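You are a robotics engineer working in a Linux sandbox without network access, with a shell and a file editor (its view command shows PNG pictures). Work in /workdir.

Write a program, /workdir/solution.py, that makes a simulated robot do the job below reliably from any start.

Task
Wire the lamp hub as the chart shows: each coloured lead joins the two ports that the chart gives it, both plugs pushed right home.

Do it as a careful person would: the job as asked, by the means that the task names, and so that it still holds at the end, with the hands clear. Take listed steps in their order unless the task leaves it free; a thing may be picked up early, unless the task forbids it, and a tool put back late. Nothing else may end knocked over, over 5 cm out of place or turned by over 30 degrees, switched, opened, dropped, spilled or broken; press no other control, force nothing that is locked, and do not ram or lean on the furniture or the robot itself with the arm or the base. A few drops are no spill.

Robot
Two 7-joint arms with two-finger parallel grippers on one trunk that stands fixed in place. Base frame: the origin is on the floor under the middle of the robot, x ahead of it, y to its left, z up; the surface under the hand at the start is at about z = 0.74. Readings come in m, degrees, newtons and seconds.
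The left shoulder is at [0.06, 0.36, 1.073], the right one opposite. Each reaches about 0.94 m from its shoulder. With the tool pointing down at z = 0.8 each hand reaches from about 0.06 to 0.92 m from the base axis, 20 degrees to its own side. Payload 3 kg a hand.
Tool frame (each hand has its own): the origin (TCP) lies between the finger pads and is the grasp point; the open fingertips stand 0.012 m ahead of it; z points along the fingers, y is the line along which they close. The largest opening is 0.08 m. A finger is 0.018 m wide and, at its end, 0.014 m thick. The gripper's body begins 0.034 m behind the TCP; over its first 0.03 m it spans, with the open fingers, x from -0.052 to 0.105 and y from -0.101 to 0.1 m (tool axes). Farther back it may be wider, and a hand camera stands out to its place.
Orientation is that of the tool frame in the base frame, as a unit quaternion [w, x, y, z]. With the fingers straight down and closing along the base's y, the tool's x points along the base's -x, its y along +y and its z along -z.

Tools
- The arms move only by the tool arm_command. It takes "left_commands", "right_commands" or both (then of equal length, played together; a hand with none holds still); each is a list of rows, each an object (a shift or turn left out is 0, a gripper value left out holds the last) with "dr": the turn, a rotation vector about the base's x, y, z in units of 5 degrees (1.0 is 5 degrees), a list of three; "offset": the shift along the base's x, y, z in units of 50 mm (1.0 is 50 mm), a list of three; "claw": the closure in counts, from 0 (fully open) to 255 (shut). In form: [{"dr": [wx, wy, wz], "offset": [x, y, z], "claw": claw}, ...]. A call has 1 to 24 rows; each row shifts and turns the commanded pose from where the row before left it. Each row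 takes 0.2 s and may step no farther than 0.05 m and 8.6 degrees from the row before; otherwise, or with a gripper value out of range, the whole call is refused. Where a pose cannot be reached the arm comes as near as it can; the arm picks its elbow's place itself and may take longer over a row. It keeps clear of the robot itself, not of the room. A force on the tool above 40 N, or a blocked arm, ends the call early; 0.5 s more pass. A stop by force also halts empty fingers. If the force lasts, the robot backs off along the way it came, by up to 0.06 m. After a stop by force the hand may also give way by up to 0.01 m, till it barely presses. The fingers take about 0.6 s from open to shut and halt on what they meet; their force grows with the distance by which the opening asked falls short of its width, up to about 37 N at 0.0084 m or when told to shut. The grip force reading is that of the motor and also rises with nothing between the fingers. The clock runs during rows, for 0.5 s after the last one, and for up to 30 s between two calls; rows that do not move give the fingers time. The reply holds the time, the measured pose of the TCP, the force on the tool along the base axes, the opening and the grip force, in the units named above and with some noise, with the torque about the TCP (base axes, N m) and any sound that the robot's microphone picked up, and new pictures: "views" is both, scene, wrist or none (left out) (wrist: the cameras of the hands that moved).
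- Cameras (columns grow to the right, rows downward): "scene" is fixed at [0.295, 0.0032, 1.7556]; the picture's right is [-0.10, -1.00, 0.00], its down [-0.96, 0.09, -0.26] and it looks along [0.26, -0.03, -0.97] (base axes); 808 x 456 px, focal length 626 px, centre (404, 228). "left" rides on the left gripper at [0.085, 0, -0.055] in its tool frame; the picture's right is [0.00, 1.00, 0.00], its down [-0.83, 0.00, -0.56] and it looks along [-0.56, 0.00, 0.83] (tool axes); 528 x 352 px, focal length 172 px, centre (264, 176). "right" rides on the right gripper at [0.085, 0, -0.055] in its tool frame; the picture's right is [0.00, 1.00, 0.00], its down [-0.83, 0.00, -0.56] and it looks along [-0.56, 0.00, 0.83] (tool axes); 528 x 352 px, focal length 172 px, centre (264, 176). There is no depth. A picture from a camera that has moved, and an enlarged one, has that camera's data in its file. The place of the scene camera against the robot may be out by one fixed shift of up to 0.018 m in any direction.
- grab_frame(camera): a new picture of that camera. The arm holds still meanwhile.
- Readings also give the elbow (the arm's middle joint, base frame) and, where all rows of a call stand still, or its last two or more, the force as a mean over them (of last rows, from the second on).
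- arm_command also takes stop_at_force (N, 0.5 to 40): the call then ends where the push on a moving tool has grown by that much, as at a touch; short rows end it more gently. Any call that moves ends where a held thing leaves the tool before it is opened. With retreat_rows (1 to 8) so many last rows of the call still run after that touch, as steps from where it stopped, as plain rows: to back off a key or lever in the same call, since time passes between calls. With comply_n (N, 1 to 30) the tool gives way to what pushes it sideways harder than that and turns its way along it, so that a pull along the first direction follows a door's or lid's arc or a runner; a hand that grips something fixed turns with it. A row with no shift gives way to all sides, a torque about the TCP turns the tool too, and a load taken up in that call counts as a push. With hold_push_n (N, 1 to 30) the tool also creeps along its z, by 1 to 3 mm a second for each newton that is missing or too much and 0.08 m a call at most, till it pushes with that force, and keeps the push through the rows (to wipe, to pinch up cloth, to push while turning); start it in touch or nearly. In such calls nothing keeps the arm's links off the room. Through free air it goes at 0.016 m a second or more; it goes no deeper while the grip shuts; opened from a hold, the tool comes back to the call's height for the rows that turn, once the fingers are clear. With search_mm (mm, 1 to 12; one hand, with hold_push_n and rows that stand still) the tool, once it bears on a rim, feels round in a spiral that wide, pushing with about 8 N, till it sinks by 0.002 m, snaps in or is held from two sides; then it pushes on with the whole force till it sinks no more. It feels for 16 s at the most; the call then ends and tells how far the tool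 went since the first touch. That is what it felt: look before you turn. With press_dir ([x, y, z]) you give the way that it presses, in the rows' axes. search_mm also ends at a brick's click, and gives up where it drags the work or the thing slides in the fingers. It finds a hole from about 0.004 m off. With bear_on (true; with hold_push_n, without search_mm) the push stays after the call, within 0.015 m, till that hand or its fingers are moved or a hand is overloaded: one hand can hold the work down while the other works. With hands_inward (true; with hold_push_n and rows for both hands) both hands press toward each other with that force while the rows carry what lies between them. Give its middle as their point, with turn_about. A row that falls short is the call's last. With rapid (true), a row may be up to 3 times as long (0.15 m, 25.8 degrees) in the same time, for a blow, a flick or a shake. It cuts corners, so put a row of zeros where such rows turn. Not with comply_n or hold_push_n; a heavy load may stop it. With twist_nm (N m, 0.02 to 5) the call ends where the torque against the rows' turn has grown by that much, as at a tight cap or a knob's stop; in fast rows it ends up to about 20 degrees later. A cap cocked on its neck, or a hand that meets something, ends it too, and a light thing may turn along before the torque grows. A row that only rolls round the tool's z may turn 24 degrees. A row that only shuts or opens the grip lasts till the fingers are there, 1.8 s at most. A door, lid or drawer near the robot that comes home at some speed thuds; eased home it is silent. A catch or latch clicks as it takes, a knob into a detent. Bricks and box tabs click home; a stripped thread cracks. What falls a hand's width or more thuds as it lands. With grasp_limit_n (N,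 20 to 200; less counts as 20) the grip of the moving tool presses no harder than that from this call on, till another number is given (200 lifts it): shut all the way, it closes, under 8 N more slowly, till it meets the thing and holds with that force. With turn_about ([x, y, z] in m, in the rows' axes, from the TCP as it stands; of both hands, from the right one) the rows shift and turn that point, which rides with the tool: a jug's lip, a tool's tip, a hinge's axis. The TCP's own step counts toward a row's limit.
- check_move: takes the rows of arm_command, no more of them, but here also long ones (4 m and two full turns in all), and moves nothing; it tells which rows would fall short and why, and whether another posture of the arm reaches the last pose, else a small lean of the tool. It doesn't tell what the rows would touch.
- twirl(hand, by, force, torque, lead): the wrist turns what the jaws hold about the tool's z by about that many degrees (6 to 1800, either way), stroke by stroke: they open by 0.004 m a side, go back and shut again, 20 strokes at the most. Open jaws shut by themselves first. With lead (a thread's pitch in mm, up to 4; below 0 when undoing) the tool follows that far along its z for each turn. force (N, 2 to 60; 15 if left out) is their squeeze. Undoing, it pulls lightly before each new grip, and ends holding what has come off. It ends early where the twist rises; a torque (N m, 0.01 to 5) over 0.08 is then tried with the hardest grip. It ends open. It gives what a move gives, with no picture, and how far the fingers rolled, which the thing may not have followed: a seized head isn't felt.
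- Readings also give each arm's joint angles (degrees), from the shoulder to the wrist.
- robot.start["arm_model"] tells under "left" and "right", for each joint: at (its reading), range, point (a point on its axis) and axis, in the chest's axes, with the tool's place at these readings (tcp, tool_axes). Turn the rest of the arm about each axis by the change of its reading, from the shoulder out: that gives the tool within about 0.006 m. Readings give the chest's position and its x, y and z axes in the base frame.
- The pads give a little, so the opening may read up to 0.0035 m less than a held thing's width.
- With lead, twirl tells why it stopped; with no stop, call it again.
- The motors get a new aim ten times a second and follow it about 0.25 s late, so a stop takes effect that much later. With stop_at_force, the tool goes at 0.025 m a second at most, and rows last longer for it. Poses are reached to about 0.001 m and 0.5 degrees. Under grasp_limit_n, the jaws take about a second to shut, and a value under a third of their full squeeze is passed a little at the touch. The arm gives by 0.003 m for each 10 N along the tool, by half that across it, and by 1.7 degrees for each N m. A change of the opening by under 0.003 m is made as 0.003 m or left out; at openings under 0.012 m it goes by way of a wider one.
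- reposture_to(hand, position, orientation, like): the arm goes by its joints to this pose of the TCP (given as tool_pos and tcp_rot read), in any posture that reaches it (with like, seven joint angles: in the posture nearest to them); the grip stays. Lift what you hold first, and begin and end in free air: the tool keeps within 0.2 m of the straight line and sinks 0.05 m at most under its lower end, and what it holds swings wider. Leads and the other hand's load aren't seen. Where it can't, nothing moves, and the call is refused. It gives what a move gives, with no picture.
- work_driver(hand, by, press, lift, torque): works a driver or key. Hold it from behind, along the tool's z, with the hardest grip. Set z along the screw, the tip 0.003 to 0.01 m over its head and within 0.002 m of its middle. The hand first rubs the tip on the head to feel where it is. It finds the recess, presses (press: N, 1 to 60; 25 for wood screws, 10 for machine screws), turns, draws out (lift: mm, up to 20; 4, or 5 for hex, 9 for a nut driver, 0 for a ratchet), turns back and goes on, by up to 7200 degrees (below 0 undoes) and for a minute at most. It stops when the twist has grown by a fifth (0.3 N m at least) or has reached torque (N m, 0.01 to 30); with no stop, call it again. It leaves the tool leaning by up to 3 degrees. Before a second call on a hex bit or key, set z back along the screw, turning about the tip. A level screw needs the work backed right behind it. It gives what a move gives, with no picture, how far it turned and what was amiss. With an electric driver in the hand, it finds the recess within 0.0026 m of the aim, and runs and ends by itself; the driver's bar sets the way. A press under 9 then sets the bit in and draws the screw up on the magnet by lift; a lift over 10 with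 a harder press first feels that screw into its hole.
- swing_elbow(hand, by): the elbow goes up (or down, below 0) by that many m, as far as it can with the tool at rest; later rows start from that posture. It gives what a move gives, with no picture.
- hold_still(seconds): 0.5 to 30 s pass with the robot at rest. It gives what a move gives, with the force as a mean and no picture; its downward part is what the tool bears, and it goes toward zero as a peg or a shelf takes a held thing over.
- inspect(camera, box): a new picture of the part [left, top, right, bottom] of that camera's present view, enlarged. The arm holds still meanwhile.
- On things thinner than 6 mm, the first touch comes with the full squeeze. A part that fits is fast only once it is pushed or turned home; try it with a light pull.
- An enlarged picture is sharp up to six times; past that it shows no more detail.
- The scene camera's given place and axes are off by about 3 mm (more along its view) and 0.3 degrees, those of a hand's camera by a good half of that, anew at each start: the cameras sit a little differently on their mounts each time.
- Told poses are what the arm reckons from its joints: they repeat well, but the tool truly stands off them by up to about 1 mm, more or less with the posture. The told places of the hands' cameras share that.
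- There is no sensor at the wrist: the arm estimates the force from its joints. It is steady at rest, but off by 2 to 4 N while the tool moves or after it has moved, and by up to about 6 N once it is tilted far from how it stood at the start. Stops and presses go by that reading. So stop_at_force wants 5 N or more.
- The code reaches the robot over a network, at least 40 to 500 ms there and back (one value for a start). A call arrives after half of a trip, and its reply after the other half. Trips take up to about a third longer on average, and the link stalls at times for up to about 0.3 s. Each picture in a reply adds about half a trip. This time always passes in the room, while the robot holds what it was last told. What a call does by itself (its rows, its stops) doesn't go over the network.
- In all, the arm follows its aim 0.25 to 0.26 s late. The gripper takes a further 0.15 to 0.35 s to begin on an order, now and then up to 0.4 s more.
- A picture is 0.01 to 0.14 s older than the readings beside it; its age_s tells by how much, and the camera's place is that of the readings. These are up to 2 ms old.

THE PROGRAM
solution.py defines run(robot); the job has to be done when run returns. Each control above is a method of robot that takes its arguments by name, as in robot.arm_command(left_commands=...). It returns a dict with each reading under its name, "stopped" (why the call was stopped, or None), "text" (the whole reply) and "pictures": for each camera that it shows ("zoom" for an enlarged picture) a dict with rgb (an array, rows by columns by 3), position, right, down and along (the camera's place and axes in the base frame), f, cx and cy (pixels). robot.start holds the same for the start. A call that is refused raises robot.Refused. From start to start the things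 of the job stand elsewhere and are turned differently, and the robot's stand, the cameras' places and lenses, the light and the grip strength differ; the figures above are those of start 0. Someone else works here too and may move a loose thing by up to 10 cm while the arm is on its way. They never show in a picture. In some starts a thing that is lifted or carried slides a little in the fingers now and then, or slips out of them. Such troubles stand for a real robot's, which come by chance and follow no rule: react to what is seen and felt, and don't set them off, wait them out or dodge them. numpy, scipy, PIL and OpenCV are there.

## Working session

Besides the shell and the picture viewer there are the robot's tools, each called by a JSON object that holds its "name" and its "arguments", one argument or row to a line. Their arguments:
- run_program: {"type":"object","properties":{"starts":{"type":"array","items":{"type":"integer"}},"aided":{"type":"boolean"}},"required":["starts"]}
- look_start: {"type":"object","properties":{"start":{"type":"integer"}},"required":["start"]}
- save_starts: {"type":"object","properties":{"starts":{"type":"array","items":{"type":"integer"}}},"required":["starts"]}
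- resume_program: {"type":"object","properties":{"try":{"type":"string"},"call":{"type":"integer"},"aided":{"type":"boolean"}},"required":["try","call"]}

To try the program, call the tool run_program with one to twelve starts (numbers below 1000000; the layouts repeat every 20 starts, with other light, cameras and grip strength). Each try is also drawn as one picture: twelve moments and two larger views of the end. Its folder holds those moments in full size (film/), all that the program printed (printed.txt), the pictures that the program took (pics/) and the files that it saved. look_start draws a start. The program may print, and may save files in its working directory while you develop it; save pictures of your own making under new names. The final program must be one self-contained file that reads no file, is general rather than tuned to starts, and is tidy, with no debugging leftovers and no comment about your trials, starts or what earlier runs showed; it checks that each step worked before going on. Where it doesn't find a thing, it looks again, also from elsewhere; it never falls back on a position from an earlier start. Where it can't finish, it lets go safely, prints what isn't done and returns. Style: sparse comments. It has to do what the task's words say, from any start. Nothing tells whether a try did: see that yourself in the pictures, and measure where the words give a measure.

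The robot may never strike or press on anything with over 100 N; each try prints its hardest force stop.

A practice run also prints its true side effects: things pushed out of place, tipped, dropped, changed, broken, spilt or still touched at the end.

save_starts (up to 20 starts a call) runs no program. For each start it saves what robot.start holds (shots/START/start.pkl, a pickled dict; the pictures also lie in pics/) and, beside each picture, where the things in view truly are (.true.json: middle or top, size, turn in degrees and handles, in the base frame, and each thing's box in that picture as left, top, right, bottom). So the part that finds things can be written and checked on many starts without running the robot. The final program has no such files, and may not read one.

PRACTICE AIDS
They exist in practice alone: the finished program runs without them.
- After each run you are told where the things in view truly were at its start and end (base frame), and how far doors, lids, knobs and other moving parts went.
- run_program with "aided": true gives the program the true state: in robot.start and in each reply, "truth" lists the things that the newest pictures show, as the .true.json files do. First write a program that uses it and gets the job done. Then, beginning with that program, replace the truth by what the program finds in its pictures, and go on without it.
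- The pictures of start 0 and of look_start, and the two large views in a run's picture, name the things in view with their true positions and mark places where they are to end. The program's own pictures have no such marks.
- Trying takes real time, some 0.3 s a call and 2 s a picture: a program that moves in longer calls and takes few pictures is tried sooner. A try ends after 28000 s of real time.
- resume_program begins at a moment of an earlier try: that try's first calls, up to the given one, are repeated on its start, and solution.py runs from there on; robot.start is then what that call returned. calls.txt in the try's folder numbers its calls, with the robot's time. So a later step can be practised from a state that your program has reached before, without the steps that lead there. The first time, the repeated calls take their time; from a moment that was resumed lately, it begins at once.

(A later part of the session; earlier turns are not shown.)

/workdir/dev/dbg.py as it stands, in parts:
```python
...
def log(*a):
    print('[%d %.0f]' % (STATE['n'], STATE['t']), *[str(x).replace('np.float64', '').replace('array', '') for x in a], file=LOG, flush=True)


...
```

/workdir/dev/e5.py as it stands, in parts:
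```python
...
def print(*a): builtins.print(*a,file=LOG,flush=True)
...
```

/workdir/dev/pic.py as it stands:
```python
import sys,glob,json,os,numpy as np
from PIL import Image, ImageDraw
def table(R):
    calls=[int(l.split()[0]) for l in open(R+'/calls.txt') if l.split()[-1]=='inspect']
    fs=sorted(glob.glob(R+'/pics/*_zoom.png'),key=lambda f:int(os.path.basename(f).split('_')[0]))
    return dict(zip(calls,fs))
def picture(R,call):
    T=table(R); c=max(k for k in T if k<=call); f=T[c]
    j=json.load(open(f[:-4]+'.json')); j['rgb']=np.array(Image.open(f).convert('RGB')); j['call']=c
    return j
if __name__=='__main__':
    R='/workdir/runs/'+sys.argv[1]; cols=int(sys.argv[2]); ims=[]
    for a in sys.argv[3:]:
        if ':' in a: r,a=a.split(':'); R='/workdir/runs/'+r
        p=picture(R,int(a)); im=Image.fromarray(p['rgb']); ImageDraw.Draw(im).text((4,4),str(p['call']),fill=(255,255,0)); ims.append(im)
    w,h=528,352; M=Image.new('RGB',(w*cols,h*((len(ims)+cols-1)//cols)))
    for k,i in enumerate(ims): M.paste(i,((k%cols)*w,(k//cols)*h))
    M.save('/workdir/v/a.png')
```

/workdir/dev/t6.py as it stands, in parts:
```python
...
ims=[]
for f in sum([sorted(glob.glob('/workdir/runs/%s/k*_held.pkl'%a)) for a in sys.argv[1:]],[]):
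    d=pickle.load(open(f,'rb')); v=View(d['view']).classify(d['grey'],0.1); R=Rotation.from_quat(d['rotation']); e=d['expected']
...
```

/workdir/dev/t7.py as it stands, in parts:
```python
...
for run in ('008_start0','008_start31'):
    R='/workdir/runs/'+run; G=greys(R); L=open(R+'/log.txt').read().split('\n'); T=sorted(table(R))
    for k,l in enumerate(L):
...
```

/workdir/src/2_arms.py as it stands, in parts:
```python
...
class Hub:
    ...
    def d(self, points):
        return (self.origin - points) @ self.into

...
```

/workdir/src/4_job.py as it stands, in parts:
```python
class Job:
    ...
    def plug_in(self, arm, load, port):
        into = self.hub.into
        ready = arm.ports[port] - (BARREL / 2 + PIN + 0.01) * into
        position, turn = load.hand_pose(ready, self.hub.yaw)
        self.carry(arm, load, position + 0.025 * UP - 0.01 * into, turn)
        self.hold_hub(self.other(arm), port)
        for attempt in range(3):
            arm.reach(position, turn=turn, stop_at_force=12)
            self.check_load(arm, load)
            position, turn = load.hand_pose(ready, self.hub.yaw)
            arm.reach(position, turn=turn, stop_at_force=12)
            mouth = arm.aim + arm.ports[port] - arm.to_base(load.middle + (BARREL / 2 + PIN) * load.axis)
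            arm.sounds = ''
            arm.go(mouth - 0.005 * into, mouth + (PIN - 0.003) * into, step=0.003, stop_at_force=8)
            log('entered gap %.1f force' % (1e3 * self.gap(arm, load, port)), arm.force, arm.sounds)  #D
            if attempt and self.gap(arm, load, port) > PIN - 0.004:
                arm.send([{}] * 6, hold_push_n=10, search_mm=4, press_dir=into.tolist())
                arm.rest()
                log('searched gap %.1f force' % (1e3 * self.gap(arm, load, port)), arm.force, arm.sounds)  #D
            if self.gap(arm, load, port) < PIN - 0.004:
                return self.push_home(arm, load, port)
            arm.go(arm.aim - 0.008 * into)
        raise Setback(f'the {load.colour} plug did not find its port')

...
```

{"name": "run_program", "arguments": {
  "starts": [104,105,106,107,109,111,112,113]
}}

```text
start 104: the program ran to its end; ended at 1497 s after 792 calls; force stops 1, the hardest at 40 N; side effects: none; picture: runs/010_start104/film.png
truly, at the start (base frame, m): yellow lead middle [0.444, -0.035, 0.752]; yellow jack plug middle [0.57, -0.01, 0.755], turned -90.0 degrees; yellow jack plug middle [0.57, -0.058, 0.755], turned -90.0 degrees; blue lead middle [0.442, 0.405, 0.752]; blue jack plug middle [0.568, 0.43, 0.755], turned -90.0 degrees; blue jack plug middle [0.568, 0.382, 0.755], turned -90.0 degrees; purple lead middle [0.445, -0.255, 0.752]; purple jack plug middle [0.571, -0.23, 0.755], turned -90.0 degrees; purple jack plug middle [0.572, -0.278, 0.755], turned -90.0 degrees; green lead middle [0.443, 0.185, 0.752]; green jack plug middle [0.569, 0.21, 0.755], turned -90.0 degrees; green jack plug middle [0.569, 0.162, 0.755], turned -90.0 degrees; orange lead middle [0.442, 0.295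, 0.752]; orange jack plug middle [0.568, 0.32, 0.755], turned -90.0 degrees; orange jack plug middle [0.569, 0.272, 0.755], turned -90.0 degrees; white lead middle [0.445, -0.145, 0.752]
truly, at the end (base frame, m): yellow lead middle [0.511, 0.279, 0.776]; yellow jack plug middle [0.622, 0.337, 0.786], turned 91.0 degrees; yellow jack plug middle [0.623, 0.227, 0.786], turned -90.0 degrees; blue lead middle [0.547, 0.053, 0.782]; blue jack plug middle [0.623, 0.187, 0.786], turned -89.0 degrees; blue jack plug middle [0.624, -0.083, 0.786], turned 90.0 degrees; purple lead middle [0.535, 0.26, 0.793]; purple jack plug middle [0.623, 0.147, 0.786], turned 90.0 degrees; green lead middle [0.531, -0.004, 0.775]; green jack plug middle [0.624, -0.123, 0.786], turned -90.0 degrees; green jack plug middle [0.625, 0.107, 0.786], turned -89.0 degrees; orange lead middle [0.537, 0.202, 0.779]; orange jack plug middle [0.624, 0.067, 0.786], turned -90.0 degrees; orange jack plug middle [0.623, 0.297, 0.786], turned 90.0 degrees; white lead middle [0.516, -0.103, 0.766]; white jack plug middle [0.623, 0.027, 0.786], turned -89.0 degrees
All leads are wired as the chart shows.

start 105: the program ran to its end; ended at 1280 s after 841 calls; force stops 3, the hardest at 49 N; side effects: none; picture: runs/010_start105/film.png
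truly, at the start (base frame, m): yellow lead middle [0.39, -0.147, 0.752]; yellow jack plug middle [0.516, -0.124, 0.755], turned -90.0 degrees; yellow jack plug middle [0.516, -0.172, 0.755], turned -91.0 degrees; blue lead middle [0.394, 0.293, 0.752]; blue jack plug middle [0.52, 0.316, 0.755], turned -91.0 degrees; blue jack plug middle [0.52, 0.268, 0.755], turned -91.0 degrees; purple lead middle [0.388, -0.367, 0.752]; purple jack plug middle [0.514, -0.344, 0.755], turned -90.0 degrees; purple jack plug middle [0.514, -0.392, 0.755], turned -91.0 degrees; green lead middle [0.392, 0.073, 0.752]; green jack plug middle [0.518, 0.096, 0.755], turned -91.0 degrees; green jack plug middle [0.518, 0.048, 0.755], turned -91.0 degrees; orange lead middle [0.393, 0.183, 0.752]; orange jack plug middle [0.519, 0.206, 0.755], turned -90.0 degrees; orange jack plug middle [0.519, 0.158, 0.755], turned -91.0 degrees; white lead middle [0.389, -0.257, 0.752]
truly, at the end (base frame, m): yellow lead middle [0.459, 0.166, 0.776]; yellow jack plug middle [0.571, 0.221, 0.786], turned 90.0 degrees; yellow jack plug middle [0.57, 0.112, 0.786], turned -91.0 degrees; blue lead middle [0.491, -0.06, 0.779]; blue jack plug middle [0.57, 0.071, 0.786], turned -90.0 degrees; blue jack plug middle [0.567, -0.198, 0.786], turned 88.0 degrees; purple lead middle [0.48, 0.143, 0.791]; purple jack plug middle [0.569, 0.032, 0.786], turned 89.0 degrees; purple jack plug middle [0.572, 0.261, 0.786], turned 89.0 degrees; green lead middle [0.467, -0.121, 0.768]; green jack plug middle [0.567, -0.238, 0.786], turned -91.0 degrees; green jack plug middle [0.569, -0.009, 0.786], turned -90.0 degrees; orange lead middle [0.474, 0.082, 0.781]; orange jack plug middle [0.569, -0.048, 0.786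], turned -91.0 degrees; orange jack plug middle [0.571, 0.181, 0.786], turned 90.0 degrees; white lead middle [0.459, -0.215, 0.766]
All leads are wired as the chart shows.

start 106: the program ran to its end; ended at 1178 s after 778 calls; force stops 1, the hardest at 40 N; side effects: none; picture: runs/010_start106/film.png
truly, at the start (base frame, m): yellow lead middle [0.494, -0.03, 0.752]; yellow jack plug middle [0.619, -0.004, 0.755], turned -89.0 degrees; yellow jack plug middle [0.62, -0.052, 0.755], turned -89.0 degrees; blue lead middle [0.488, 0.41, 0.752]; blue jack plug middle [0.613, 0.436, 0.755], turned -89.0 degrees; blue jack plug middle [0.614, 0.388, 0.755], turned -89.0 degrees; purple lead middle [0.497, -0.25, 0.752]; purple jack plug middle [0.622, -0.224, 0.755], turned -89.0 degrees; purple jack plug middle [0.623, -0.272, 0.755], turned -89.0 degrees; green lead middle [0.491, 0.19, 0.752]; green jack plug middle [0.616, 0.216, 0.755], turned -89.0 degrees; green jack plug middle [0.617, 0.168, 0.755], turned -89.0 degrees; orange lead middle [0.489, 0.3, 0.752]; orange jack plug middle [0.615, 0.326, 0.755], turned -89.0 degrees; orange jack plug middle [0.616, 0.278, 0.755], turned -89.0 degrees; white lead middle [0.495, -0.14, 0.752]
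truly, at the end (base frame, m): yellow lead middle [0.556, 0.283, 0.776]; yellow jack plug middle [0.667, 0.343, 0.786], turned 91.0 degrees; yellow jack plug middle [0.668, 0.233, 0.786], turned -90.0 degrees; blue lead middle [0.596, 0.058, 0.783]; blue jack plug middle [0.669, 0.193, 0.786], turned -88.0 degrees; blue jack plug middle [0.673, -0.076, 0.786], turned 90.0 degrees; purple lead middle [0.589, 0.267, 0.791]; purple jack plug middle [0.669, 0.154, 0.786], turned 90.0 degrees; purple jack plug middle [0.666, 0.383, 0.786], turned 91.0 degrees; green lead middle [0.589, -0.005, 0.77]; green jack plug middle [0.671, 0.113, 0.786], turned -88.0 degrees; green jack plug middle [0.674, -0.117, 0.786], turned -89.0 degrees; orange lead middle [0.589, 0.21, 0.777]; orange jack plug middle [0.672, 0.074, 0.786], turned -90.0 degrees; orange jack plug middle [0.668, 0.303, 0.786], turned 91.0 degrees; white lead middle [0.566, -0.098, 0.766]
All leads are wired as the chart shows.

start 107: the program ran to its end; ended at 1911 s after 1021 calls; force stops 1, the hardest at 40 N; side effects: none; picture: runs/010_start107/film.png
truly, at the start (base frame, m): yellow lead middle [0.498, -0.126, 0.752]; yellow jack plug middle [0.624, -0.102, 0.755], turned -90.0 degrees; yellow jack plug middle [0.625, -0.149, 0.755], turned -90.0 degrees; blue lead middle [0.496, 0.314, 0.752]; blue jack plug middle [0.622, 0.339, 0.755], turned -90.0 degrees; blue jack plug middle [0.623, 0.291, 0.755], turned -90.0 degrees; purple lead middle [0.499, -0.346, 0.752]; purple jack plug middle [0.625, -0.321, 0.755], turned -90.0 degrees; purple jack plug middle [0.626, -0.369, 0.755], turned -90.0 degrees; green lead middle [0.498, 0.094, 0.752]; green jack plug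 middle [0.623, 0.119, 0.755], turned -90.0 degrees; green jack plug middle [0.624, 0.071, 0.755], turned -90.0 degrees; orange lead middle [0.497, 0.204, 0.752]; orange jack plug middle [0.623, 0.228, 0.755], turned -90.0 degrees; orange jack plug middle [0.623, 0.181, 0.755], turned -90.0 degrees; white lead middle [0.499, -0.236, 0.752]
truly, at the end (base frame, m): yellow lead middle [0.564, 0.188, 0.774]; yellow jack plug middle [0.677, 0.245, 0.786], turned 91.0 degrees; yellow jack plug middle [0.677, 0.135, 0.786], turned -90.0 degrees; blue lead middle [0.602, -0.041, 0.784]; blue jack plug middle [0.677, 0.095, 0.786], turned -89.0 degrees; blue jack plug middle [0.678, -0.175, 0.786], turned 90.0 degrees; purple lead middle [0.606, 0.178, 0.791]; purple jack plug middle [0.677, 0.056, 0.786], turned -91.0 degrees; purple jack plug middle [0.677, 0.285, 0.786], turned 89.0 degrees; green lead middle [0.584, -0.097, 0.777]; green jack plug middle [0.678, -0.215, 0.786], turned -91.0 degrees; green jack plug middle [0.678, 0.015, 0.786], turned -89.0 degrees; orange lead middle [0.611, 0.124, 0.779]; orange jack plug middle [0.678, -0.024, 0.786], turned -91.0 degrees; orange jack plug middle [0.676, 0.205, 0.786], turned 90.0 degrees; white lead middle [0.57, -0.194, 0.766]
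All leads are wired as the chart shows.

start 109: the program ran to its end; ended at 1962 s after 1183 calls; force stops 1, the hardest at 40 N; side effects: none; picture: runs/010_start109/film.png
truly, at the start (base frame, m): yellow lead middle [0.39, 0.004, 0.752]; yellow jack plug middle [0.516, 0.028, 0.755], turned -90.0 degrees; yellow jack plug middle [0.517, -0.02, 0.755], turned -90.0 degrees; blue lead middle [0.388, 0.444, 0.752]; blue jack plug middle [0.514, 0.468, 0.755], turned -90.0 degrees; blue jack plug middle [0.515, 0.42, 0.755], turned -90.0 degrees; purple lead middle [0.391, -0.216, 0.752]; purple jack plug middle [0.517, -0.192, 0.755], turned -90.0 degrees; purple jack plug middle [0.517, -0.24, 0.755], turned -90.0 degrees; green lead middle [0.39, 0.224, 0.752]; green jack plug middle [0.515, 0.248, 0.755], turned -90.0 degrees; green jack plug middle [0.516, 0.2, 0.755], turned -90.0 degrees; orange lead middle [0.389, 0.334, 0.752]; orange jack plug middle [0.515, 0.358, 0.755], turned -90.0 degrees; orange jack plug middle [0.515, 0.31, 0.755], turned -90.0 degrees; white lead middle [0.391, -0.106, 0.752]
truly, at the end (base frame, m): yellow lead middle [0.456, 0.316, 0.774]; yellow jack plug middle [0.567, 0.375, 0.786], turned 90.0 degrees; yellow jack plug middle [0.567, 0.265, 0.786], turned -90.0 degrees; blue lead middle [0.492, 0.09, 0.782]; blue jack plug middle [0.568, 0.225, 0.786], turned -89.0 degrees; blue jack plug middle [0.569, -0.045, 0.786], turned 89.0 degrees; purple lead middle [0.477, 0.301, 0.781]; purple jack plug middle [0.567, 0.185, 0.786], turned 90.0 degrees; purple jack plug middle [0.566, 0.415, 0.786], turned -90.0 degrees; green lead middle [0.476, 0.035, 0.775]; green jack plug middle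 [0.569, -0.085, 0.786], turned -91.0 degrees; green jack plug middle [0.568, 0.145, 0.786], turned -89.0 degrees; orange lead middle [0.469, 0.231, 0.781]; orange jack plug middle [0.568, 0.105, 0.786], turned -90.0 degrees; orange jack plug middle [0.567, 0.335, 0.786], turned 90.0 degrees; white lead middle [0.461, -0.064, 0.767]
Not wired: white

start 111: the program ran to its end; ended at 2201 s after 1350 calls; force stops 0; side effects: hub blue b is still touched; picture: runs/010_start111/film.png
truly, at the start (base frame, m): yellow lead middle [0.54, -0.062, 0.752]; yellow jack plug middle [0.666, -0.038, 0.755], turned -90.0 degrees; yellow jack plug middle [0.666, -0.086, 0.755], turned -90.0 degrees; blue lead middle [0.538, 0.378, 0.752]; blue jack plug middle [0.665, 0.402, 0.755], turned -90.0 degrees; blue jack plug middle [0.665, 0.355, 0.755], turned -90.0 degrees; purple lead middle [0.541, -0.282, 0.752]; purple jack plug middle [0.667, -0.258, 0.755], turned -90.0 degrees; purple jack plug middle [0.667, -0.306, 0.755], turned -90.0 degrees; green lead middle [0.54, 0.158, 0.752]; green jack plug middle [0.665, 0.182, 0.755], turned -90.0 degrees; green jack plug middle [0.666, 0.134, 0.755], turned -90.0 degrees; orange lead middle [0.539, 0.268, 0.752]; orange jack plug middle [0.665, 0.292, 0.755], turned -90.0 degrees; orange jack plug middle [0.665, 0.244, 0.755], turned -90.0 degrees; white lead middle [0.541, -0.172, 0.752]
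truly, at the end (base frame, m): yellow lead middle [0.605, 0.25, 0.776]; yellow jack plug middle [0.717, 0.309, 0.786], turned 90.0 degrees; yellow jack plug middle [0.718, 0.199, 0.786], turned -90.0 degrees; blue lead middle [0.562, 0.11, 0.804]; blue jack plug middle [0.717, 0.159, 0.786], turned -89.0 degrees; blue jack plug middle [0.521, 0.023, 0.842], turned 55.0 degrees; purple lead middle [0.614, 0.243, 0.792]; purple jack plug middle [0.718, 0.119, 0.786], turned -90.0 degrees; purple jack plug middle [0.718, 0.349, 0.786], turned 91.0 degrees; green lead middle [0.623, -0.035, 0.779]; green jack plug middle [0.719, -0.151, 0.786], turned -90.0 degrees; green jack plug middle [0.718, 0.079, 0.786], turned -89.0 degrees; orange lead middle [0.613, 0.161, 0.776]; orange jack plug middle [0.719, 0.039, 0.786], turned -90.0 degrees; orange jack plug middle [0.718, 0.269, 0.786], turned 90.0 degrees; white lead middle [0.611, -0.13, 0.767]

start 112: the program ran to its end; ended at 2200 s after 1389 calls; force stops 0; side effects: none; picture: runs/010_start112/film.png
truly, at the start (base frame, m): yellow lead middle [0.544, -0.147, 0.752]; yellow jack plug middle [0.67, -0.12, 0.755], turned -89.0 degrees; yellow jack plug middle [0.671, -0.168, 0.755], turned -89.0 degrees; blue lead middle [0.535, 0.293, 0.752]; blue jack plug middle [0.66, 0.32, 0.755], turned -89.0 degrees; blue jack plug middle [0.661, 0.272, 0.755], turned -89.0 degrees; purple lead middle [0.549, -0.367, 0.752]; purple jack plug middle [0.674, -0.34, 0.755], turned -89.0 degrees; purple jack plug middle [0.675, -0.388, 0.755], turned -89.0 degrees; green lead middle [0.539, 0.073, 0.752]; green jack plug middle [0.665, 0.1, 0.755], turned -89.0 degrees; green jack plug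 middle [0.666, 0.052, 0.755], turned -89.0 degrees; orange lead middle [0.537, 0.183, 0.752]; orange jack plug middle [0.663, 0.21, 0.755], turned -89.0 degrees; orange jack plug middle [0.664, 0.162, 0.755], turned -89.0 degrees; white lead middle [0.546, -0.257, 0.752]
truly, at the end (base frame, m): yellow lead middle [0.599, 0.193, 0.776]; yellow jack plug middle [0.712, 0.247, 0.786], turned 89.0 degrees; yellow jack plug middle [0.709, 0.138, 0.786], turned -92.0 degrees; blue lead middle [0.631, -0.033, 0.785]; blue jack plug middle [0.708, 0.097, 0.786], turned -91.0 degrees; blue jack plug middle [0.7, -0.172, 0.786], turned 88.0 degrees; purple lead middle [0.44, 0.215, 0.75]; purple jack plug middle [0.52, 0.122, 0.756], turned -151.0 degrees; purple jack plug middle [0.533, 0.132, 0.755], turned -126.0 degrees; green lead middle [0.617, -0.076, 0.774]; green jack plug middle [0.698, -0.212, 0.786], turned -92.0 degrees; green jack plug middle [0.705, 0.017, 0.786], turned -91.0 degrees; orange lead middle [0.614, 0.108, 0.771]; orange jack plug middle [0.705, -0.022, 0.786], turned -92.0 degrees; orange jack plug middle [0.712, 0.207, 0.786], turned 88.0 degrees; white lead middle [0.571, -0.172, 0.758]

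start 113: the program ran to its end; ended at 2201 s after 1395 calls; force stops 2, the hardest at 40 N; side effects: hub blue b is still touched; picture: runs/010_start113/film.png
truly, at the start (base frame, m): yellow lead middle [0.438, -0.096, 0.752]; yellow jack plug middle [0.564, -0.074, 0.755], turned -91.0 degrees; yellow jack plug middle [0.563, -0.122, 0.755], turned -91.0 degrees; blue lead middle [0.444, 0.343, 0.752]; blue jack plug middle [0.57, 0.366, 0.755], turned -91.0 degrees; blue jack plug middle [0.569, 0.318, 0.755], turned -91.0 degrees; purple lead middle [0.435, -0.316, 0.752]; purple jack plug middle [0.561, -0.294, 0.755], turned -91.0 degrees; purple jack plug middle [0.56, -0.342, 0.755], turned -91.0 degrees; green lead middle [0.441, 0.123, 0.752]; green jack plug middle [0.567, 0.146, 0.755], turned -91.0 degrees; green jack plug middle [0.566, 0.098, 0.755], turned -91.0 degrees; orange lead middle [0.442, 0.234, 0.752]; orange jack plug middle [0.569, 0.256, 0.755], turned -91.0 degrees; orange jack plug middle [0.568, 0.208, 0.755], turned -91.0 degrees; white lead middle [0.436, -0.207, 0.752]
truly, at the end (base frame, m): yellow lead middle [0.507, 0.218, 0.773]; yellow jack plug middle [0.62, 0.272, 0.786], turned 90.0 degrees; yellow jack plug middle [0.618, 0.162, 0.786], turned -91.0 degrees; blue lead middle [0.486, 0.078, 0.774]; blue jack plug middle [0.618, 0.121, 0.786], turned -90.0 degrees; blue jack plug middle [0.497, 0.021, 0.766], turned 45.0 degrees; purple lead middle [0.539, 0.21, 0.781]; purple jack plug middle [0.617, 0.082, 0.786], turned 89.0 degrees; green lead middle [0.516, -0.068, 0.779]; green jack plug middle [0.613, -0.188, 0.786], turned -91.0 degrees; green jack plug middle [0.617, 0.041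, 0.786], turned -90.0 degrees; orange lead middle [0.524, 0.125, 0.775]; orange jack plug middle [0.617, 0.002, 0.786], turned -91.0 degrees; orange jack plug middle [0.62, 0.231, 0.786], turned 89.0 degrees; white lead middle [0.506, -0.165, 0.766]; white jack plug middle [0.616, -0.038, 0.786], turned -90.0 degrees
```

```bash
cd /workdir && cat > dev/sum.py <<'E'
# compact story of a run: python dev/sum.py RUN [from_call [to_call]]
import sys,re,glob
for R in sorted(glob.glob('/workdir/runs/'+sys.argv[1])):
    lo=int(sys.argv[2]) if len(sys.argv)>2 else 0; hi=int(sys.argv[3]) if len(sys.argv)>3 else 1e9
    print('=====',R[14:],end=''); snapd=False
    for l in open(R+'/log.txt'):
        m=re.match(r'\[(\d+) (\d+)\] (.*)',l)
        if not m: print(l,end=''); continue
        n,t,x=int(m[1]),m[2],m[3]
        if not lo<=n<=hi: continue
        if 'passed its limit' in x: print(' !%sN@%d'%(re.search(r'limit at (\d+)',x)[1],n),end='')
        if x.startswith('   >'):
            h=re.findall(r'heard: ([^\'"]*)',x)
            if h and h!=['snap']: print(' <%s@%d>'%(h[0],n),end='')
            continue
        if x.startswith('MOVE'): print('\n%d'%n,re.sub(r' cost.*','',x[5:]).replace(', ',',').replace('left','L').replace('right','R').replace('port ','P'),end='')
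        elif x.startswith('grasp'):
            k=re.search(r"kind='(\w+)'\) cost ([\d.]+)",x)
            if not k: print(' nograsp',end='')
            elif float(k[2])>3: print(' %s/%.0f'%(k[1],float(k[2])),end='')
        elif x.startswith('gripped'):
            k=re.search(r"kind='(\w+)'",x)[1]
            if k!='firm': print(' got-%s'%k,end='')
        elif x.startswith('in hand'):
            if 'SLID' in x or float(re.search(r'share ([\d.]+)',x)[1])<0.8: print(' {%s %s}'%(' '.join('%.0f'%float(v) for v in re.search(r'\[(.*?)\]',x)[1].split()),re.search(r'share ([\d.]+)',x)[1]),end='')
        elif x.startswith('entered'):
            g=float(x.split()[2])
            if g>9.9: print(' miss',end='')
        elif x.startswith('searched'): print(' search',end='')
        elif x.startswith('push'):
            f=[int(v) for v in re.findall(r'/(-?\d+),',x)]
            print(' %dN%s'%(max(f or [0]),'' if 'snap' in x else '-NOSNAP'),end='')
        elif x.startswith('seated'):
            w=x.split(); print(' g%s:%.1f%s'%(w[2],float(w[5]),'' if float(w[9])>1 else '(s%s)'%w[9]),end='')
        elif x.startswith('SETBACK'): print(' **%s@%d'%(x[8:],n),end='')
        elif x.startswith(('home','END','TIME','CRASH','TROUBLE','NOTE')): print('\n%d %ss'%(n,t),x,end='')
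    print()
E
python dev/sum.py '010_start10[4567]'
```

```text
===== 010_start104
48 yellow (-138,61,0) L P3 16N g3:-0.1
92 yellow (-77,57,-36) L P1 miss 16N g1:-0.3
140 white (-251,56,0) R P13 16N g13:-1.6
183 white (-201,57,0) L P8 19N g8:0.7
231 red (-27,59,0) R P9 21N g9:0.1
277 red (22,61,-2) R P12 12N g12:-0.0
318 green (80,60,0) R P6 miss 19N g6:-2.5
372 green (131,63,0) R P11 !40N@392 16N g11:0.8
415 orange (239,55,-1) L P7 cord/32 got-cord
435 orange (242,118,-4) L P7 14N g7:-1.8
481 orange (177,66,-8) L P2 firm/4 13N g2:1.2
521 blue (350,65,1) L P4 11N g4:0.5
560 blue (290,64,15) L (1,132)
584 blue (-7,119,-56) R P10 13N g10:1.2
625 purple (-362,63,1) R (-121,192)
649 purple (-294,67,-8) L P5 cord/36 got-cord
669 purple (-296,131,-5) L P5 miss 16N g5:0.6
719 purple (-96,158,-53) L P0 16N g0:-1.5 g0:-1.7 g1:-1.4 g2:-0.8 g3:-1.5 g4:-1.2 g5:-0.4 g6:-1.9 g7:-1.3 g8:-0.1 g9:0.1 g10:-0.1 g11:-0.1 g12:0.3 g13:-0.2
791 1492s home [0, 1, 2, 3, 4, 5, 6, 7, 8, 9, 10, 11, 12, 13] proud []
792 1497s END set()
===== 010_start105
48 yellow (-140,66,0) L P3 miss 15N g3:0.8
99 yellow (-75,64,-40) L P1 miss miss search 11N g1:-0.5
144 white (-201,57,0) L P8 16N g8:-2.6
189 white (-249,55,-24) R P13 10N g13:1.5
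229 red (-29,69,1) R P9 !40N@250 15N g9:0.3
271 red (24,60,-3) R P12 16N g12:1.7
313 green (85,61,2) R P6 miss 15N g6:0.8
362 green (135,60,-2) R P11 miss miss search 10N g11:0.2
409 orange (245,59,-4) L P7 cord/32 got-cord
429 orange (253,120,-4) L P7 !40N@449 miss 16N g7:-0.6
478 orange (181,59,-13) L P2 firm/12 {0 -0 -1 -0 3 1.00} 17N g2:0.2
524 blue (349,69,1) L P4 9N g4:-0.9
564 blue (288,67,12) R P10 22N g10:0.0
608 purple (-359,62,-1) R (-71,198) **a purple plug was not found@632
636 purple (-294,64,-22) R (141,118) **no loose purple plug was seen from close by@643 **a purple plug was not found@647 **a purple plug was not found@651
655 purple (-294,63,-22) R (141,118) cord/38 !49N@668 got-cord
675 purple (-293,63,-20) R (141,118) cord/38 got-cord
695 purple (-292,121,-10) L P5 firm/9 16N g5:-0.9(s0.50)
742 purple (-38,220,136) L P0 barrel/21 got-barrel
766 purple (-16,185,-151) L P0 {2 0 0 -0 -3 1.00} miss miss search 14N g0:-1.5 g0:0.1 g1:-0.3 g2:0.2 g3:-0.3 g4:-1.1 g5:-0.6 g6:-1.2 g7:-1.0 g8:-1.4 g9:-0.9 g10:0.1 g11:0.1 g12:0.2 g13:0.3
840 1277s home [0, 1, 2, 3, 4, 5, 6, 7, 8, 9, 10, 11, 12, 13] proud []
841 1280s END set()
===== 010_start106
48 yellow (-138,64,0) L P3 16N g3:0.3
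90 yellow (-75,62,-32) L P1 15N g1:-0.4
132 white (-250,60,0) R P13 !40N@152 14N g13:-0.5
174 white (-200,59,0) L P8 16N g8:-1.7
218 red (-28,64,2) R P9 15N g9:-0.6
259 red (20,63,0) R P12 18N g12:-0.1
306 green (128,64,1) L P6 14N g6:-1.7
350 green (77,62,23) R P11 11N g11:1.1
391 orange (238,66,4) L P7 cord/32 got-cord
411 orange (250,124,-3) L P7 19N g7:-0.8
460 orange (176,66,-10) L P2 miss 17N g2:-0.1
509 blue (348,66,1) L P4 18N g4:-0.7
554 blue (289,65,14) L (-9,124)
578 blue (-10,113,-66) R P10 16N g10:-0.9
619 purple (-310,71,-4) R (-279,156) cord/29 got-cord
639 purple (-357,65,1) R (-41,150)
663 purple (-296,118,-40) L P5 firm/8 17N g5:-0.7
708 purple (-20,131,-87) L P0 firm/15 {1 0 0 -1 3 0.67} 13N g0:-1.1 g0:-1.2 g1:-1.2 g2:-1.7 g3:-1.4 g4:-2.2 g5:-1.4 g6:-2.7 g7:-2.6 g8:-2.4 g9:-2.7 g10:-1.5 g11:-1.6 g12:-1.9 g13:-1.7
777 1175s home [0, 1, 2, 3, 4, 5, 6, 7, 8, 9, 10, 11, 12, 13] proud []
778 1178s END set()
===== 010_start107
48 yellow (-135,64,1) L P3 !40N@69 18N g3:0.6
93 yellow (-72,62,-36) L P1 19N g1:-0.9
141 white (-252,57,0) R P13 10N g13:-0.4
181 white (-202,58,0) R P8 11N g8:-1.0
222 red (-28,60,2) R P9 13N g9:-1.3
263 red (23,62,-2) R P12 22N g12:-1.6
307 green (84,64,1) R P6 miss miss search 21N g6:-1.9
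357 green (132,65,-2) R P11 18N g11:0.4
401 orange (240,56,-4) L P7 cord/32 got-cord
421 orange (255,125,-6) L P7 12N g7:-0.8
462 orange (178,64,-10) L P2 firm/6 9N g2:-0.5
502 blue (350,63,2) L P4 17N g4:-1.3
547 blue (291,63,14) L (-1,130)
571 blue (-7,122,-70) R P10 **the right hand fell short@580
584 blue (-8,124,-64) R P10 cord/29 **the right hand fell short@593
597 blue (-4,122,-70) R P10 firm/30 **the right hand fell short@606
610 blue (-8,122,-69) R P10 cord/60 **the right hand fell short@619
623 blue (-10,124,-54) L (21,158) cord/53 got-cord **the fingers did not shut on the blue plug alone@638
642 blue (-4,115,-73) R P10 firm/60 **the right hand fell short@651
655 blue (-6,114,-71) L (21,150) firm/42
679 blue (4,141,-53) L (-41,180)
703 blue (-45,184,-64) L (-11,132)
727 blue (-10,133,-23) L (-41,180) **the blue lead is caught@742
751 blue (-8,135,-33) R P10 19N g10:-1.4
793 purple (-314,70,-4) R (-249,192) cord/29 got-cord
813 purple (-309,119,-5) R (-249,192)
837 purple (-360,64,0) R (-11,146)
861 purple (-241,175,-74) L P5 cord/39 got-cord
881 purple (-190,200,-57) L P5 cord/29 got-cord
901 purple (-131,210,-59) L P5 19N g5:-1.6
948 purple (17,125,-102) L P0 {-1 -0 -0 -0 2 1.00} 20N g0:-2.5 g0:-0.1 g1:0.3 g2:1.7 g3:1.8 g4:1.4 g5:1.7 g6:1.0 g7:1.1 g8:1.4 g9:1.9 g10:1.6 g11:1.9 g12:2.5 g13:2.0
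1020 1906s home [0, 1, 2, 3, 4, 5, 6, 7, 8, 9, 10, 11, 12, 13] proud []
1021 1911s END set()
```

```bash
cd /workdir && python dev/sum.py '010_start109'; python dev/sum.py '010_start11*'
```

```text
===== 010_start109
48 yellow (-140,58,0) L P3 16N g3:0.7
92 yellow (-74,60,-36) L P1 miss 13N g1:-1.5
141 white (-251,61,1) R P13 19N g13:-1.7
189 white (-201,60,0) L P8 10N g8:0.3
229 red (-27,61,1) R P9 17N g9:0.5
274 red (23,60,0) R P12 10N g12:-1.0
314 green (84,60,0) R P6 6N g6:-0.3
354 green (134,60,-1) R P11 {-1 -0 1 -0 -3 0.93} 15N g11:-1.1
397 orange (242,61,4) L P7 cord/32 got-cord
417 orange (253,117,-5) L P7 !40N@437 21N g7:-1.5
465 orange (176,61,-12) L P2 10N g2:-0.5
506 blue (352,61,1) L P4 9N g4:-1.3
546 blue (292,60,13) L (5,132)
570 blue (4,117,-68) R P10 barrel/18 got-barrel
594 blue (0,117,-61) R P10 {-1 -0 1 -0 2 0.87} 9N g10:-1.1
635 purple (-360,63,-2) L (-119,190)
659 purple (-598,69,156) R (11,136) **no loose purple plug was seen from close by@666
670 purple (-293,68,-12) L P5 cord/36 got-cord
690 purple (-302,133,-6) L P5 19N g5:-0.2
736 purple (-93,162,-50) L P0 firm/7 miss 16N g0:-1.3 g0:-1.5 g1:-1.9 g2:-1.2 g3:-0.8 g4:-2.4 g5:-1.1 g6:-1.7 g7:-1.3 g8:-1.2(s0.71) g9:-0.7 g10:-1.7 g11:-1.2 g12:-2.1 g13:-2.2
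811 1440s home [0, 1, 2, 3, 4, 5, 6, 7, 9, 10, 11, 12, 13] proud []
815 white (-324,20,-16) L P8 **no loose white plug was seen from close by@822
826 white (-41,22,10) R P8 **no loose white plug was seen from close by@833
837 white (-101,52,-181) L P8 **no loose white plug was seen from close by@844
848 white (-90,28,0) R P8 **no loose white plug was seen from close by@855 **a white plug was not found@859
863 white (-134,132,-150) L P8 **no loose white plug was seen from close by@870 **a white plug was not found@874
878 white (-324,36,-12) R P8 **no loose white plug was seen from close by@885
889 white (-314,27,-15) L P8 **no loose white plug was seen from close by@896 **a white plug was not found@900 **a white plug was not found@904
908 white (-106,18,-8) R P8 **no loose white plug was seen from close by@915 **a white plug was not found@919 **a white plug was not found@923 g0:-1.1 g1:-1.7 g2:-1.3 g3:-0.9 g4:-2.4 g5:-0.9 g6:-1.4 g7:-1.3 g8:-1.1(s0.62) g9:-0.3 g10:-1.0 g11:-1.3 g12:-1.7 g13:-1.5(s0.88)
953 1651s home [0, 1, 2, 3, 4, 5, 6, 7, 9, 10, 11, 12, 13] proud []
957 white (-24,21,28) L P8 **no loose white plug was seen from close by@964
968 white (-90,31,2) R P8 **no loose white plug was seen from close by@975
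979 white (-324,35,-8) L P8 **no loose white plug was seen from close by@986 **a white plug was not found@990
994 white (-41,21,16) R P8 **no loose white plug was seen from close by@1001 **a white plug was not found@1005
1009 white (-24,22,28) L P8 **no loose white plug was seen from close by@1016 **a white plug was not found@1020
1024 white (-86,49,-178) R P8 **no loose white plug was seen from close by@1031 **a white plug was not found@1035 **a white plug was not found@1039 **a white plug was not found@1043
1047 white (-104,31,4) L P8 **no loose white plug was seen from close by@1054 **a white plug was not found@1058 g0:-1.7 g1:-1.7 g2:-1.6 g3:-0.9 g4:-2.4 g5:-1.2 g6:-1.6 g7:-1.1 g8:-1.4(s0.38) g9:-0.5 g10:-1.7 g11:-0.9 g12:-1.8 g13:-2.4
1089 1846s home [0, 1, 2, 3, 4, 5, 6, 7, 9, 10, 11, 12, 13] proud [] **a white plug was not found@1093
1097 white (-106,30,0) R P8 **no loose white plug was seen from close by@1104 **a white plug was not found@1108 **a white plug was not found@1112 **a white plug was not found@1116 **a white plug was not found@1120 **a white plug was not found@1124 **a white plug was not found@1128 **a white plug was not found@1132 **a white plug was not found@1136 **a white plug was not found@1140 **a white plug was not found@1144 **a white plug was not found@1148 **a white plug was not found@1152 g0:-1.7 g1:-2.0 g2:-1.8 g3:-0.9 g4:-2.3 g5:-1.1 g6:-1.4 g7:-0.9 g8:-1.1 g9:-0.9 g10:-1.6 g11:-1.3 g12:-1.6 g13:-2.0(s0.81)
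1182 1958s home [0, 1, 2, 3, 4, 5, 6, 7, 9, 10, 11, 12, 13] proud []
1183 1962s END {'white'}
===== 010_start111
48 yellow (-138,62,0) L P3 20N g3:-1.1
93 yellow (-72,63,-36) L P1 16N g1:0.2
136 white (-251,60,0) R P13 9N g13:-1.1
176 white (-201,57,0) R P8 14N g8:-2.4
219 red (-27,66,0) R P9 15N g9:0.2
262 red (21,61,-1) R P12 miss 11N g12:0.5
309 green (83,63,0) L P6 18N g6:-0.2
355 green (131,64,-2) L (21,118)
379 green (13,107,-44) R P11 firm/10 {1 -0 -0 0 6 1.00} 11N g11:-0.9
421 orange (240,62,0) L P7 cord/32 got-cord
441 orange (252,124,-4) L P7 8N g7:-2.2
482 orange (177,67,-8) L P2 firm/14 miss miss search 0N g2:0.3
523 blue (349,67,-1) L P4 18N g4:0.4
568 blue (290,67,13) L (-5,132)
592 blue (-9,122,-64) R P10 **the right hand fell short@595
599 blue (-12,125,-49) R P10 **the right hand fell short@602
606 blue (-7,123,-67) R P10 **the right hand fell short@609
613 blue (-8,122,-66) R P10 **the right hand fell short@616
620 blue (-10,126,-49) L (-41,154)
644 blue (-41,154,-61) L (21,168)
668 blue (26,125,-112) L (-41,164) barrel/19 got-barrel
692 blue (-41,165,-44) L (-11,138)
716 blue (-10,138,-21) L (21,164)
740 blue (-2,158,-30) R P10 **the right hand fell short@743
747 blue (-1,159,-29) L (-41,186)
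771 blue (-45,185,-48) L (-11,140)
795 purple (-313,72,-4) R (-249,192) cord/29 got-cord
815 purple (-311,121,-5) R (-249,190)
839 purple (-360,64,-1) R (-43,168)
863 purple (-238,178,-48) L P5 cord/34 got-cord
883 purple (-195,216,-48) L P5 12N g5:-1.0
925 purple (-12,154,-97) L P0 cord/160 got-cord <thud@942>
945 purple (222,212,95) L P0 barrel/19 got-barrel
969 purple (242,165,42) L P0 {-1 0 -0 0 3 1.00} 12N g0:-1.6 g0:0.4 g1:1.9 g2:0.7 g3:0.2 g4:1.5 g5:0.2 g6:1.3 g7:0.2 g8:0.2 g9:0.8 g10:6.0(s0.27) g11:0.9 g12:1.4 g13:1.3
1041 1664s home [0, 1, 2, 3, 4, 5, 6, 7, 8, 9, 11, 12, 13] proud []
1045 blue (62,146,-70) L (-1,134) barrel/19 got-barrel
1069 blue (2,140,-31) L (-41,190)
1093 blue (-44,192,-64) L (-5,136)
1118 blue (-6,130,-27) L (-41,188)
1142 blue (-44,186,-50) L (-11,140)
1166 blue (-12,141,0) L (-41,188)
1190 blue (-42,187,-42) L (-11,140)
1214 blue (-8,137,-21) L (-41,188)
1238 blue (-40,188,-39) L (-11,140)
1262 blue (-8,135,-18) L (-41,188)
1287 blue (-42,189,-38) L (-5,136)
1311 blue (-3,134,-22) L (-41,188)
1335 blue (-43,188,-36) L (-11,140)
1350 2201s TIME UP
===== 010_start112
48 yellow (-138,62,2) R (51,118)
72 yellow (50,115,56) L P3 {-0 1 -0 0 3 1.00} 17N g3:0.2
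120 yellow (-73,59,-32) L P1 19N g1:-0.3
165 white (-254,68,-176) R P13 9N g13:-0.6
205 white (-201,61,-2) R P8 10N g8:-2.2
247 red (-28,63,2) R P9 21N g9:-0.1
295 red (21,63,0) R P12 13N g12:0.2
337 green (82,64,2) R P6 miss 21N g6:-0.5
390 green (131,62,2) R P11 {1 0 -0 0 3 0.92} 18N g11:-0.6
438 orange (239,55,-2) L P7 cord/32 got-cord
458 orange (241,122,-4) L P7 18N g7:-1.7
505 orange (176,64,-6) L P2 10N g2:-0.8
547 blue (350,65,0) L P4 16N g4:-1.4
589 blue (290,64,14) L (3,132)
613 blue (1,124,-67) R P10 barrel/18 got-barrel
637 blue (-2,123,-53) R P10 {1 0 -0 0 2 1.00} 14N g10:-1.0
677 purple (-358,66,1) R (-123,192) **a purple plug was not found@701
705 purple (-292,70,-12) R (129,118) cord/36 got-cord
725 purple (-296,134,-2) R (127,118)
749 purple (-91,162,-46) L P5 firm/11 **the purple lead is caught@765
774 purple (138,115,9) L P5 **the left hand was stopped: stopped in row 1 (left hand): the force on the tool changed by as much as was asked; the commanded pose now lies on the row's line, as far along as the tool got@796
806 purple (-47,155,-50) L P5 **the left hand was stopped: stopped in row 1 (left hand): the force on the tool changed by as much as was asked; the commanded pose now lies on the row's line, as far along as the tool got@828
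838 purple (76,184,-15) L P5 firm/14 **the left hand was stopped: stopped in row 1 (left hand): the force on the tool changed by as much as was asked; the commanded pose now lies on the row's line, as far along as the tool got@860
870 purple (59,188,161) L P5 **no loose purple plug was seen from close by@877
881 purple (127,329,-140) L P5 **no loose purple plug was seen from close by@888
892 purple (30,142,-31) L P5 cord/29 got-cord
912 purple (52,196,-45) L P5 cord/30 got-cord
932 purple (78,209,-56) L P5 cord/30 got-cord
952 purple (125,174,-50) L P5 cord/29 got-cord g0:3.5(s0.27) g1:-2.5(s0.33) g2:2.0(s0.32) g3:-7.0(s0.00) g4:-7.0(s0.00) g5:-7.0(s0.00) g6:-7.0(s0.00) g7:-7.0(s0.00) g8:-7.0(s0.00) g9:-7.0(s0.00) g10:9.0(s0.40) g11:10.5(s0.40) g12:-7.0(s0.23) g13:3.5(s0.72)
997 1623s home [] proud []
1001 yellow (164,16,-12) L P3 **no loose yellow plug was seen from close by@1008
1012 yellow (214,15,11) L P3 **no loose yellow plug was seen from close by@1019
1023 yellow (279,17,16) L P1 **no loose yellow plug was seen from close by@1030 **a yellow plug was not found@1034
1038 yellow (291,16,4) L P1 **no loose yellow plug was seen from close by@1045
1049 yellow (278,15,12) L P1 **no loose yellow plug was seen from close by@1056 **a yellow plug was not found@1060
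1064 yellow (212,15,4) L P1 **no loose yellow plug was seen from close by@1071
1075 yellow (154,15,-13) L P3 **no loose yellow plug was seen from close by@1082 **a yellow plug was not found@1086 **a yellow plug was not found@1090 **a yellow plug was not found@1094 **a yellow plug was not found@1098 **a yellow plug was not found@1102
1106 white (-16,19,4) R P8 **no loose white plug was seen from close by@1113
1117 white (-17,31,6) R P8 **no loose white plug was seen from close by@1124
1128 white (-4,31,9) R P8 **no loose white plug was seen from close by@1135
1139 white (-298,32,0) R P13 **the white lead is caught@1154
1163 white (-304,35,-4) R P13 **the white lead is caught@1178
1187 white (-291,33,0) R P13 **the white lead is caught@1202 <pop@1204>
1211 white (-292,111,-32) R P13 **the white lead is caught@1228
1237 white (-315,112,-40) R P13 **the right hand was stopped: stopped in row 1 (right hand): the force on the tool changed by as much as was asked; the commanded pose now lies on the row's line, as far along as the tool got@1259
1269 white (-75,20,-6) R P13 **no loose white plug was seen from close by@1276
1280 white (-313,107,-36) R P13 **the right hand was stopped: stopped in row 1 (right hand): the force on the tool changed by as much as was asked; the commanded pose now lies on the row's line, as far along as the tool got@1302
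1312 white (-60,22,-2) R P13 **no loose white plug was seen from close by@1319
1323 white (-2,20,3) L P8 **no loose white plug was seen from close by@1330
1334 white (-314,111,-38) R P13 **the right hand was stopped: stopped in row 1 (right hand): the force on the tool changed by as much as was asked; the commanded pose now lies on the row's line, as far along as the tool got@1356
1366 white (-287,17,-88) R P13 **no loose white plug was seen from close by@1373
1377 red (-205,130,-71) R P9 **no loose red plug was seen from close by@1384
1388 red (-259,31,-6) R P12
1389 2200s TIME UP
===== 010_start113
48 yellow (-138,66,0) L P3 11N g3:0.3
89 yellow (-75,63,-36) L P1 9N g1:-0.2
130 white (-201,57,0) L P8 12N g8:-0.8
171 white (-248,55,-22) R P13 17N g13:-0.3
214 red (-26,61,0) R P9 {0 0 1 0 3 1.00} 18N g9:-0.7
258 red (23,59,0) R P12 21N g12:-1.7
303 green (82,65,-1) R P6 !40N@324 miss 17N g6:-0.1
352 green (134,60,0) R P11 17N g11:0.2
396 orange (245,61,-6) L P7 cord/32 got-cord
416 orange (254,118,-4) L P7 12N g7:-1.4
458 orange (176,64,-12) L P2 firm/16 17N g2:-1.4
502 blue (350,64,-2) L P4 !40N@522 17N g4:-2.1
546 blue (290,65,12) L (0,134)
570 blue (-1,118,-67) R P10 barrel/18 **the right hand fell short@579
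583 blue (-8,124,-45) R P10 cord/29 **the right hand fell short@592
596 blue (1,119,-68) R P10 firm/30 **the right hand fell short@605
609 blue (-1,118,-66) R P10 cord/55 got-cord
629 blue (42,170,-88) L (0,134) barrel/18 got-barrel
653 blue (8,123,-53) R P10 barrel/18 got-barrel
677 blue (14,132,-60) R P10 barrel/18 got-barrel
701 blue (15,129,-53) R P10 barrel/18 got-barrel
725 blue (17,125,-53) R P10 barrel/18 got-barrel
749 blue (18,123,-47) R P10 barrel/18 got-barrel
773 blue (15,128,-48) R P10 barrel/18 got-barrel
797 blue (18,125,-46) R P10 barrel/18 got-barrel
821 purple (-310,70,-2) R (-280,152) cord/29 got-cord
841 purple (-309,114,-8) R (-280,152)
865 purple (-358,63,0) R (-32,174)
889 purple (-257,144,-39) L P5 cord/36 got-cord
909 purple (-231,194,-33) L P5 cord/29 got-cord
929 purple (-186,225,-32) L P5 9N g5:0.2
969 purple (-26,157,-69) L P0 miss 16N g0:0.0 g0:-0.2 g1:-0.5 g2:-0.3 g3:0.1 g4:-0.1 g5:-0.5 g6:-0.2 g7:-0.2 g8:-0.3 g9:0.7 g10:5.5(s0.21) g11:0.8 g12:0.4 g13:0.4
1044 1643s home [0, 1, 2, 3, 4, 5, 6, 7, 8, 9, 11, 12, 13] proud []
1048 blue (40,99,-103) L (8,128) cord/50 got-cord
1068 blue (121,124,-100) L (50,128) barrel/26 **the left hand was stopped: stopped in row 2 (left hand): the force on the tool changed by as much as was asked; the commanded pose now lies on the row's line, as far along as the tool got@1079
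1085 blue (120,127,-95) R P10 **the right hand fell short@1088
1092 blue (96,120,-152) L (50,126) barrel/51 got-barrel
1116 blue (170,92,88) L (20,128) **no loose blue plug was seen from close by@1123
1127 blue (99,50,174) R P10 **no loose blue plug was seen from close by@1134
1138 blue (68,103,-55) L (16,128) barrel/424 got-barrel
1162 blue (20,137,-16) R P10 barrel/25 got-barrel
1187 blue (44,137,3) L (-12,144) barrel/18 got-barrel
1211 blue (2,137,-55) R P10 barrel/18 got-barrel
1235 blue (37,125,-68) L (-12,144) barrel/27 got-barrel
1259 blue (-2,135,-55) R P10 barrel/18 got-barrel
1283 blue (11,132,-51) L (50,140) barrel/18 got-barrel
1307 blue (41,138,28) L (-12,144) barrel/18 got-barrel g0:0.0 g1:-0.2 g2:-0.4 g3:-0.1 g4:-0.6 g5:-0.3 g6:-0.2 g7:-0.2 g8:0.1 g9:0.6 g10:6.5(s0.21) g11:0.5 g12:-0.0 g13:0.4
1356 2140s home [0, 1, 2, 3, 4, 5, 6, 7, 8, 9, 11, 12, 13] proud []
1360 blue (4,137,-52) R P10 barrel/18 got-barrel
1384 blue (16,128,-52) R P10 barrel/18
1395 2201s TIME UP
```

```bash
cd /workdir
awk -F'[][ ]' '$2>=571 && $2<=581' runs/010_start107/log.txt | cut -c1-330; awk -F'[][ ]' '$2>=592 && $2<=596' runs/010_start111/log.txt | cut -c1-330;  awk -F'[][ ]' '$2>=570 && $2<=580' runs/010_start113/log.txt | cut -c1-330; python dev/pic.py 010_start107 3 570 571 578 010_start111:591 592 010_start113:569 570 577 660
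```

```text
[571 1063] loose blue [((0.97), -7, 122, -70), ((0.93), -9, 124, -58), ((0.72), 155, 180, 168), ((0.59), 136, 134, -36), ((0.59), 97, 19, -4)]
[571 1063] MOVE blue (-7, 122, -70) right port 10 cost 1.3
[572 1067]    > left  at [0.4186 0.5508 0.9987] F [ 0.3 -1.1  0. ] w 0.0195  
[573 1070]    > right  at [0.5684 0.0572 0.8497] F [-0.7 -1.   0.2] w 0.0  
[575 1073]    > right  at [ 0.5698 -0.041   0.8492] F [-0.7 -0.2 -0.3] w 0.0  
[577 1075]    > right  at [0.6244 0.0078 0.8494] F [-0.7  0.7  0.4] w 0.0  
[578 1075] study blue rough [  0.5636  -0.0186   0.7555 -70.4      0.    ] fit [  0.5614  -0.0235   0.7611 -58.3609 -15.8821]
[578 1075] grasp Grasp(position=([ 0.5604, -0.0219,  0.7647]), yaw=(-58.36086085079606), pitch=(0.0), opening=(0.021), kind='firm') cost 0.0 cord 14 d 0.125
[579 1079]    > right  at [ 0.5647 -0.0208  0.8454] F [ 0.2 -0.6 -0.9] w 0.0  ['right hand out of reach, approached as far as the arm can: row 9 (row 9: joint 1, 7 at its end (1 is at the shoulder); short by 0.004 m and 4.0 degrees)']
[580 1080]    > right  at [ 0.5646 -0.022   0.8452] F [ 0.4 -0.6 -0.9] w 0.0  ['right hand out of reach, approached as far as the arm can: row 1 (row 1: joint 1, 7 at its end (1 is at the shoulder); short by 0.004 m and 3.0 degrees)']
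[580 1080] SETBACK the right hand fell short
[581 1083]    > right  at [ 0.6058 -0.1806  0.9708] F [-0.6  0.1 -1.7] w 0.0  
[592 932] loose blue [((0.97), -9, 122, -64), ((0.94), -10, 126, -53), ((0.67), 157, 176, 159), ((0.52), 143, 24, 12), ((0.52), 95, 28, -6)]
[592 932] MOVE blue (-9, 122, -64) right port 10 cost 1.3
[593 935]    > left  at [0.4186 0.5501 0.9995] F [ 0.9 -2.   1.3] w 0.0197  
[594 937]    > right  at [0.5959 0.0616 0.8822] F [1.6 1.3 0.9] w 0.0  ['right hand out of reach, approached as far as the arm can: row 7 (row 7: joint 1 at its end (1 is at the shoulder); short by 0.028 m and 0.0 degrees)']
[595 938]    > right  at [0.5959 0.0615 0.8823] F [1.5 1.3 1.1] w 0.0  ['right hand out of reach, approached as far as the arm can: row 1 (row 1: joint 1 at its end (1 is at the shoulder); short by 0.034 m and 0.0 degrees)']
[595 938] SETBACK the right hand fell short
[596 940]    > right  at [ 0.6496 -0.1159  0.9706] F [ 0.8  0.7 -1.8] w 0.0  
[570 870] loose blue [((0.97), -1, 118, -67), ((0.94), -8, 122, -50), ((0.62), 161, 167, 153), ((0.58), 96, 23, -5), ((0.52), 141, 26, 0)]
[570 870] MOVE blue (-1, 118, -67) right port 10 cost 1.3
[571 873]    > left  at [0.4183 0.5506 0.9998] F [ 0.7 -0.8  1.5] w 0.0198  
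[572 876]    > right  at [0.5144 0.0901 0.8494] F [-1.2 -1.1 -0.1] w 0.0  
[574 878]    > right  at [ 0.5128 -0.0077  0.8491] F [-2.1 -1.5 -0.8] w 0.0  
[576 880]    > right  at [0.569  0.0402 0.8495] F [-1.5 -0.9  0.6] w 0.0  
[577 880] study blue rough [  0.5093   0.0157   0.7554 -66.6667   0.    ] fit [  0.5068   0.0105   0.7616 -51.7019 -20.2065]
[577 880] grasp Grasp(position=([0.5056, 0.012 , 0.7673]), yaw=(-51.70191618058823), pitch=(0.0), opening=(0.021), kind='barrel') cost 18.0 cord 14 d 0.121
[578 884]    > right  at [0.5133 0.0147 0.8458] F [-1.5 -0.3 -0.8] w 0.0  ['right hand out of reach, approached as far as the arm can: row 8 (row 8: joint 1, 7 at its end (1 is at the shoulder); short by 0.008 m and 6.0 degrees)']
[579 885]    > right  at [0.5131 0.0137 0.8457] F [-1.2 -0.3 -1. ] w 0.0  ['right hand out of reach, approached as far as the arm can: row 1 (row 1: joint 1, 7 at its end (1 is at the shoulder); short by 0.008 m and 6.0 degrees)']
[579 885] SETBACK the right hand fell short
[580 887]    > right  at [ 0.5459 -0.1548  0.9699] F [-3.4  0.3 -1.6] w 0.0  
```

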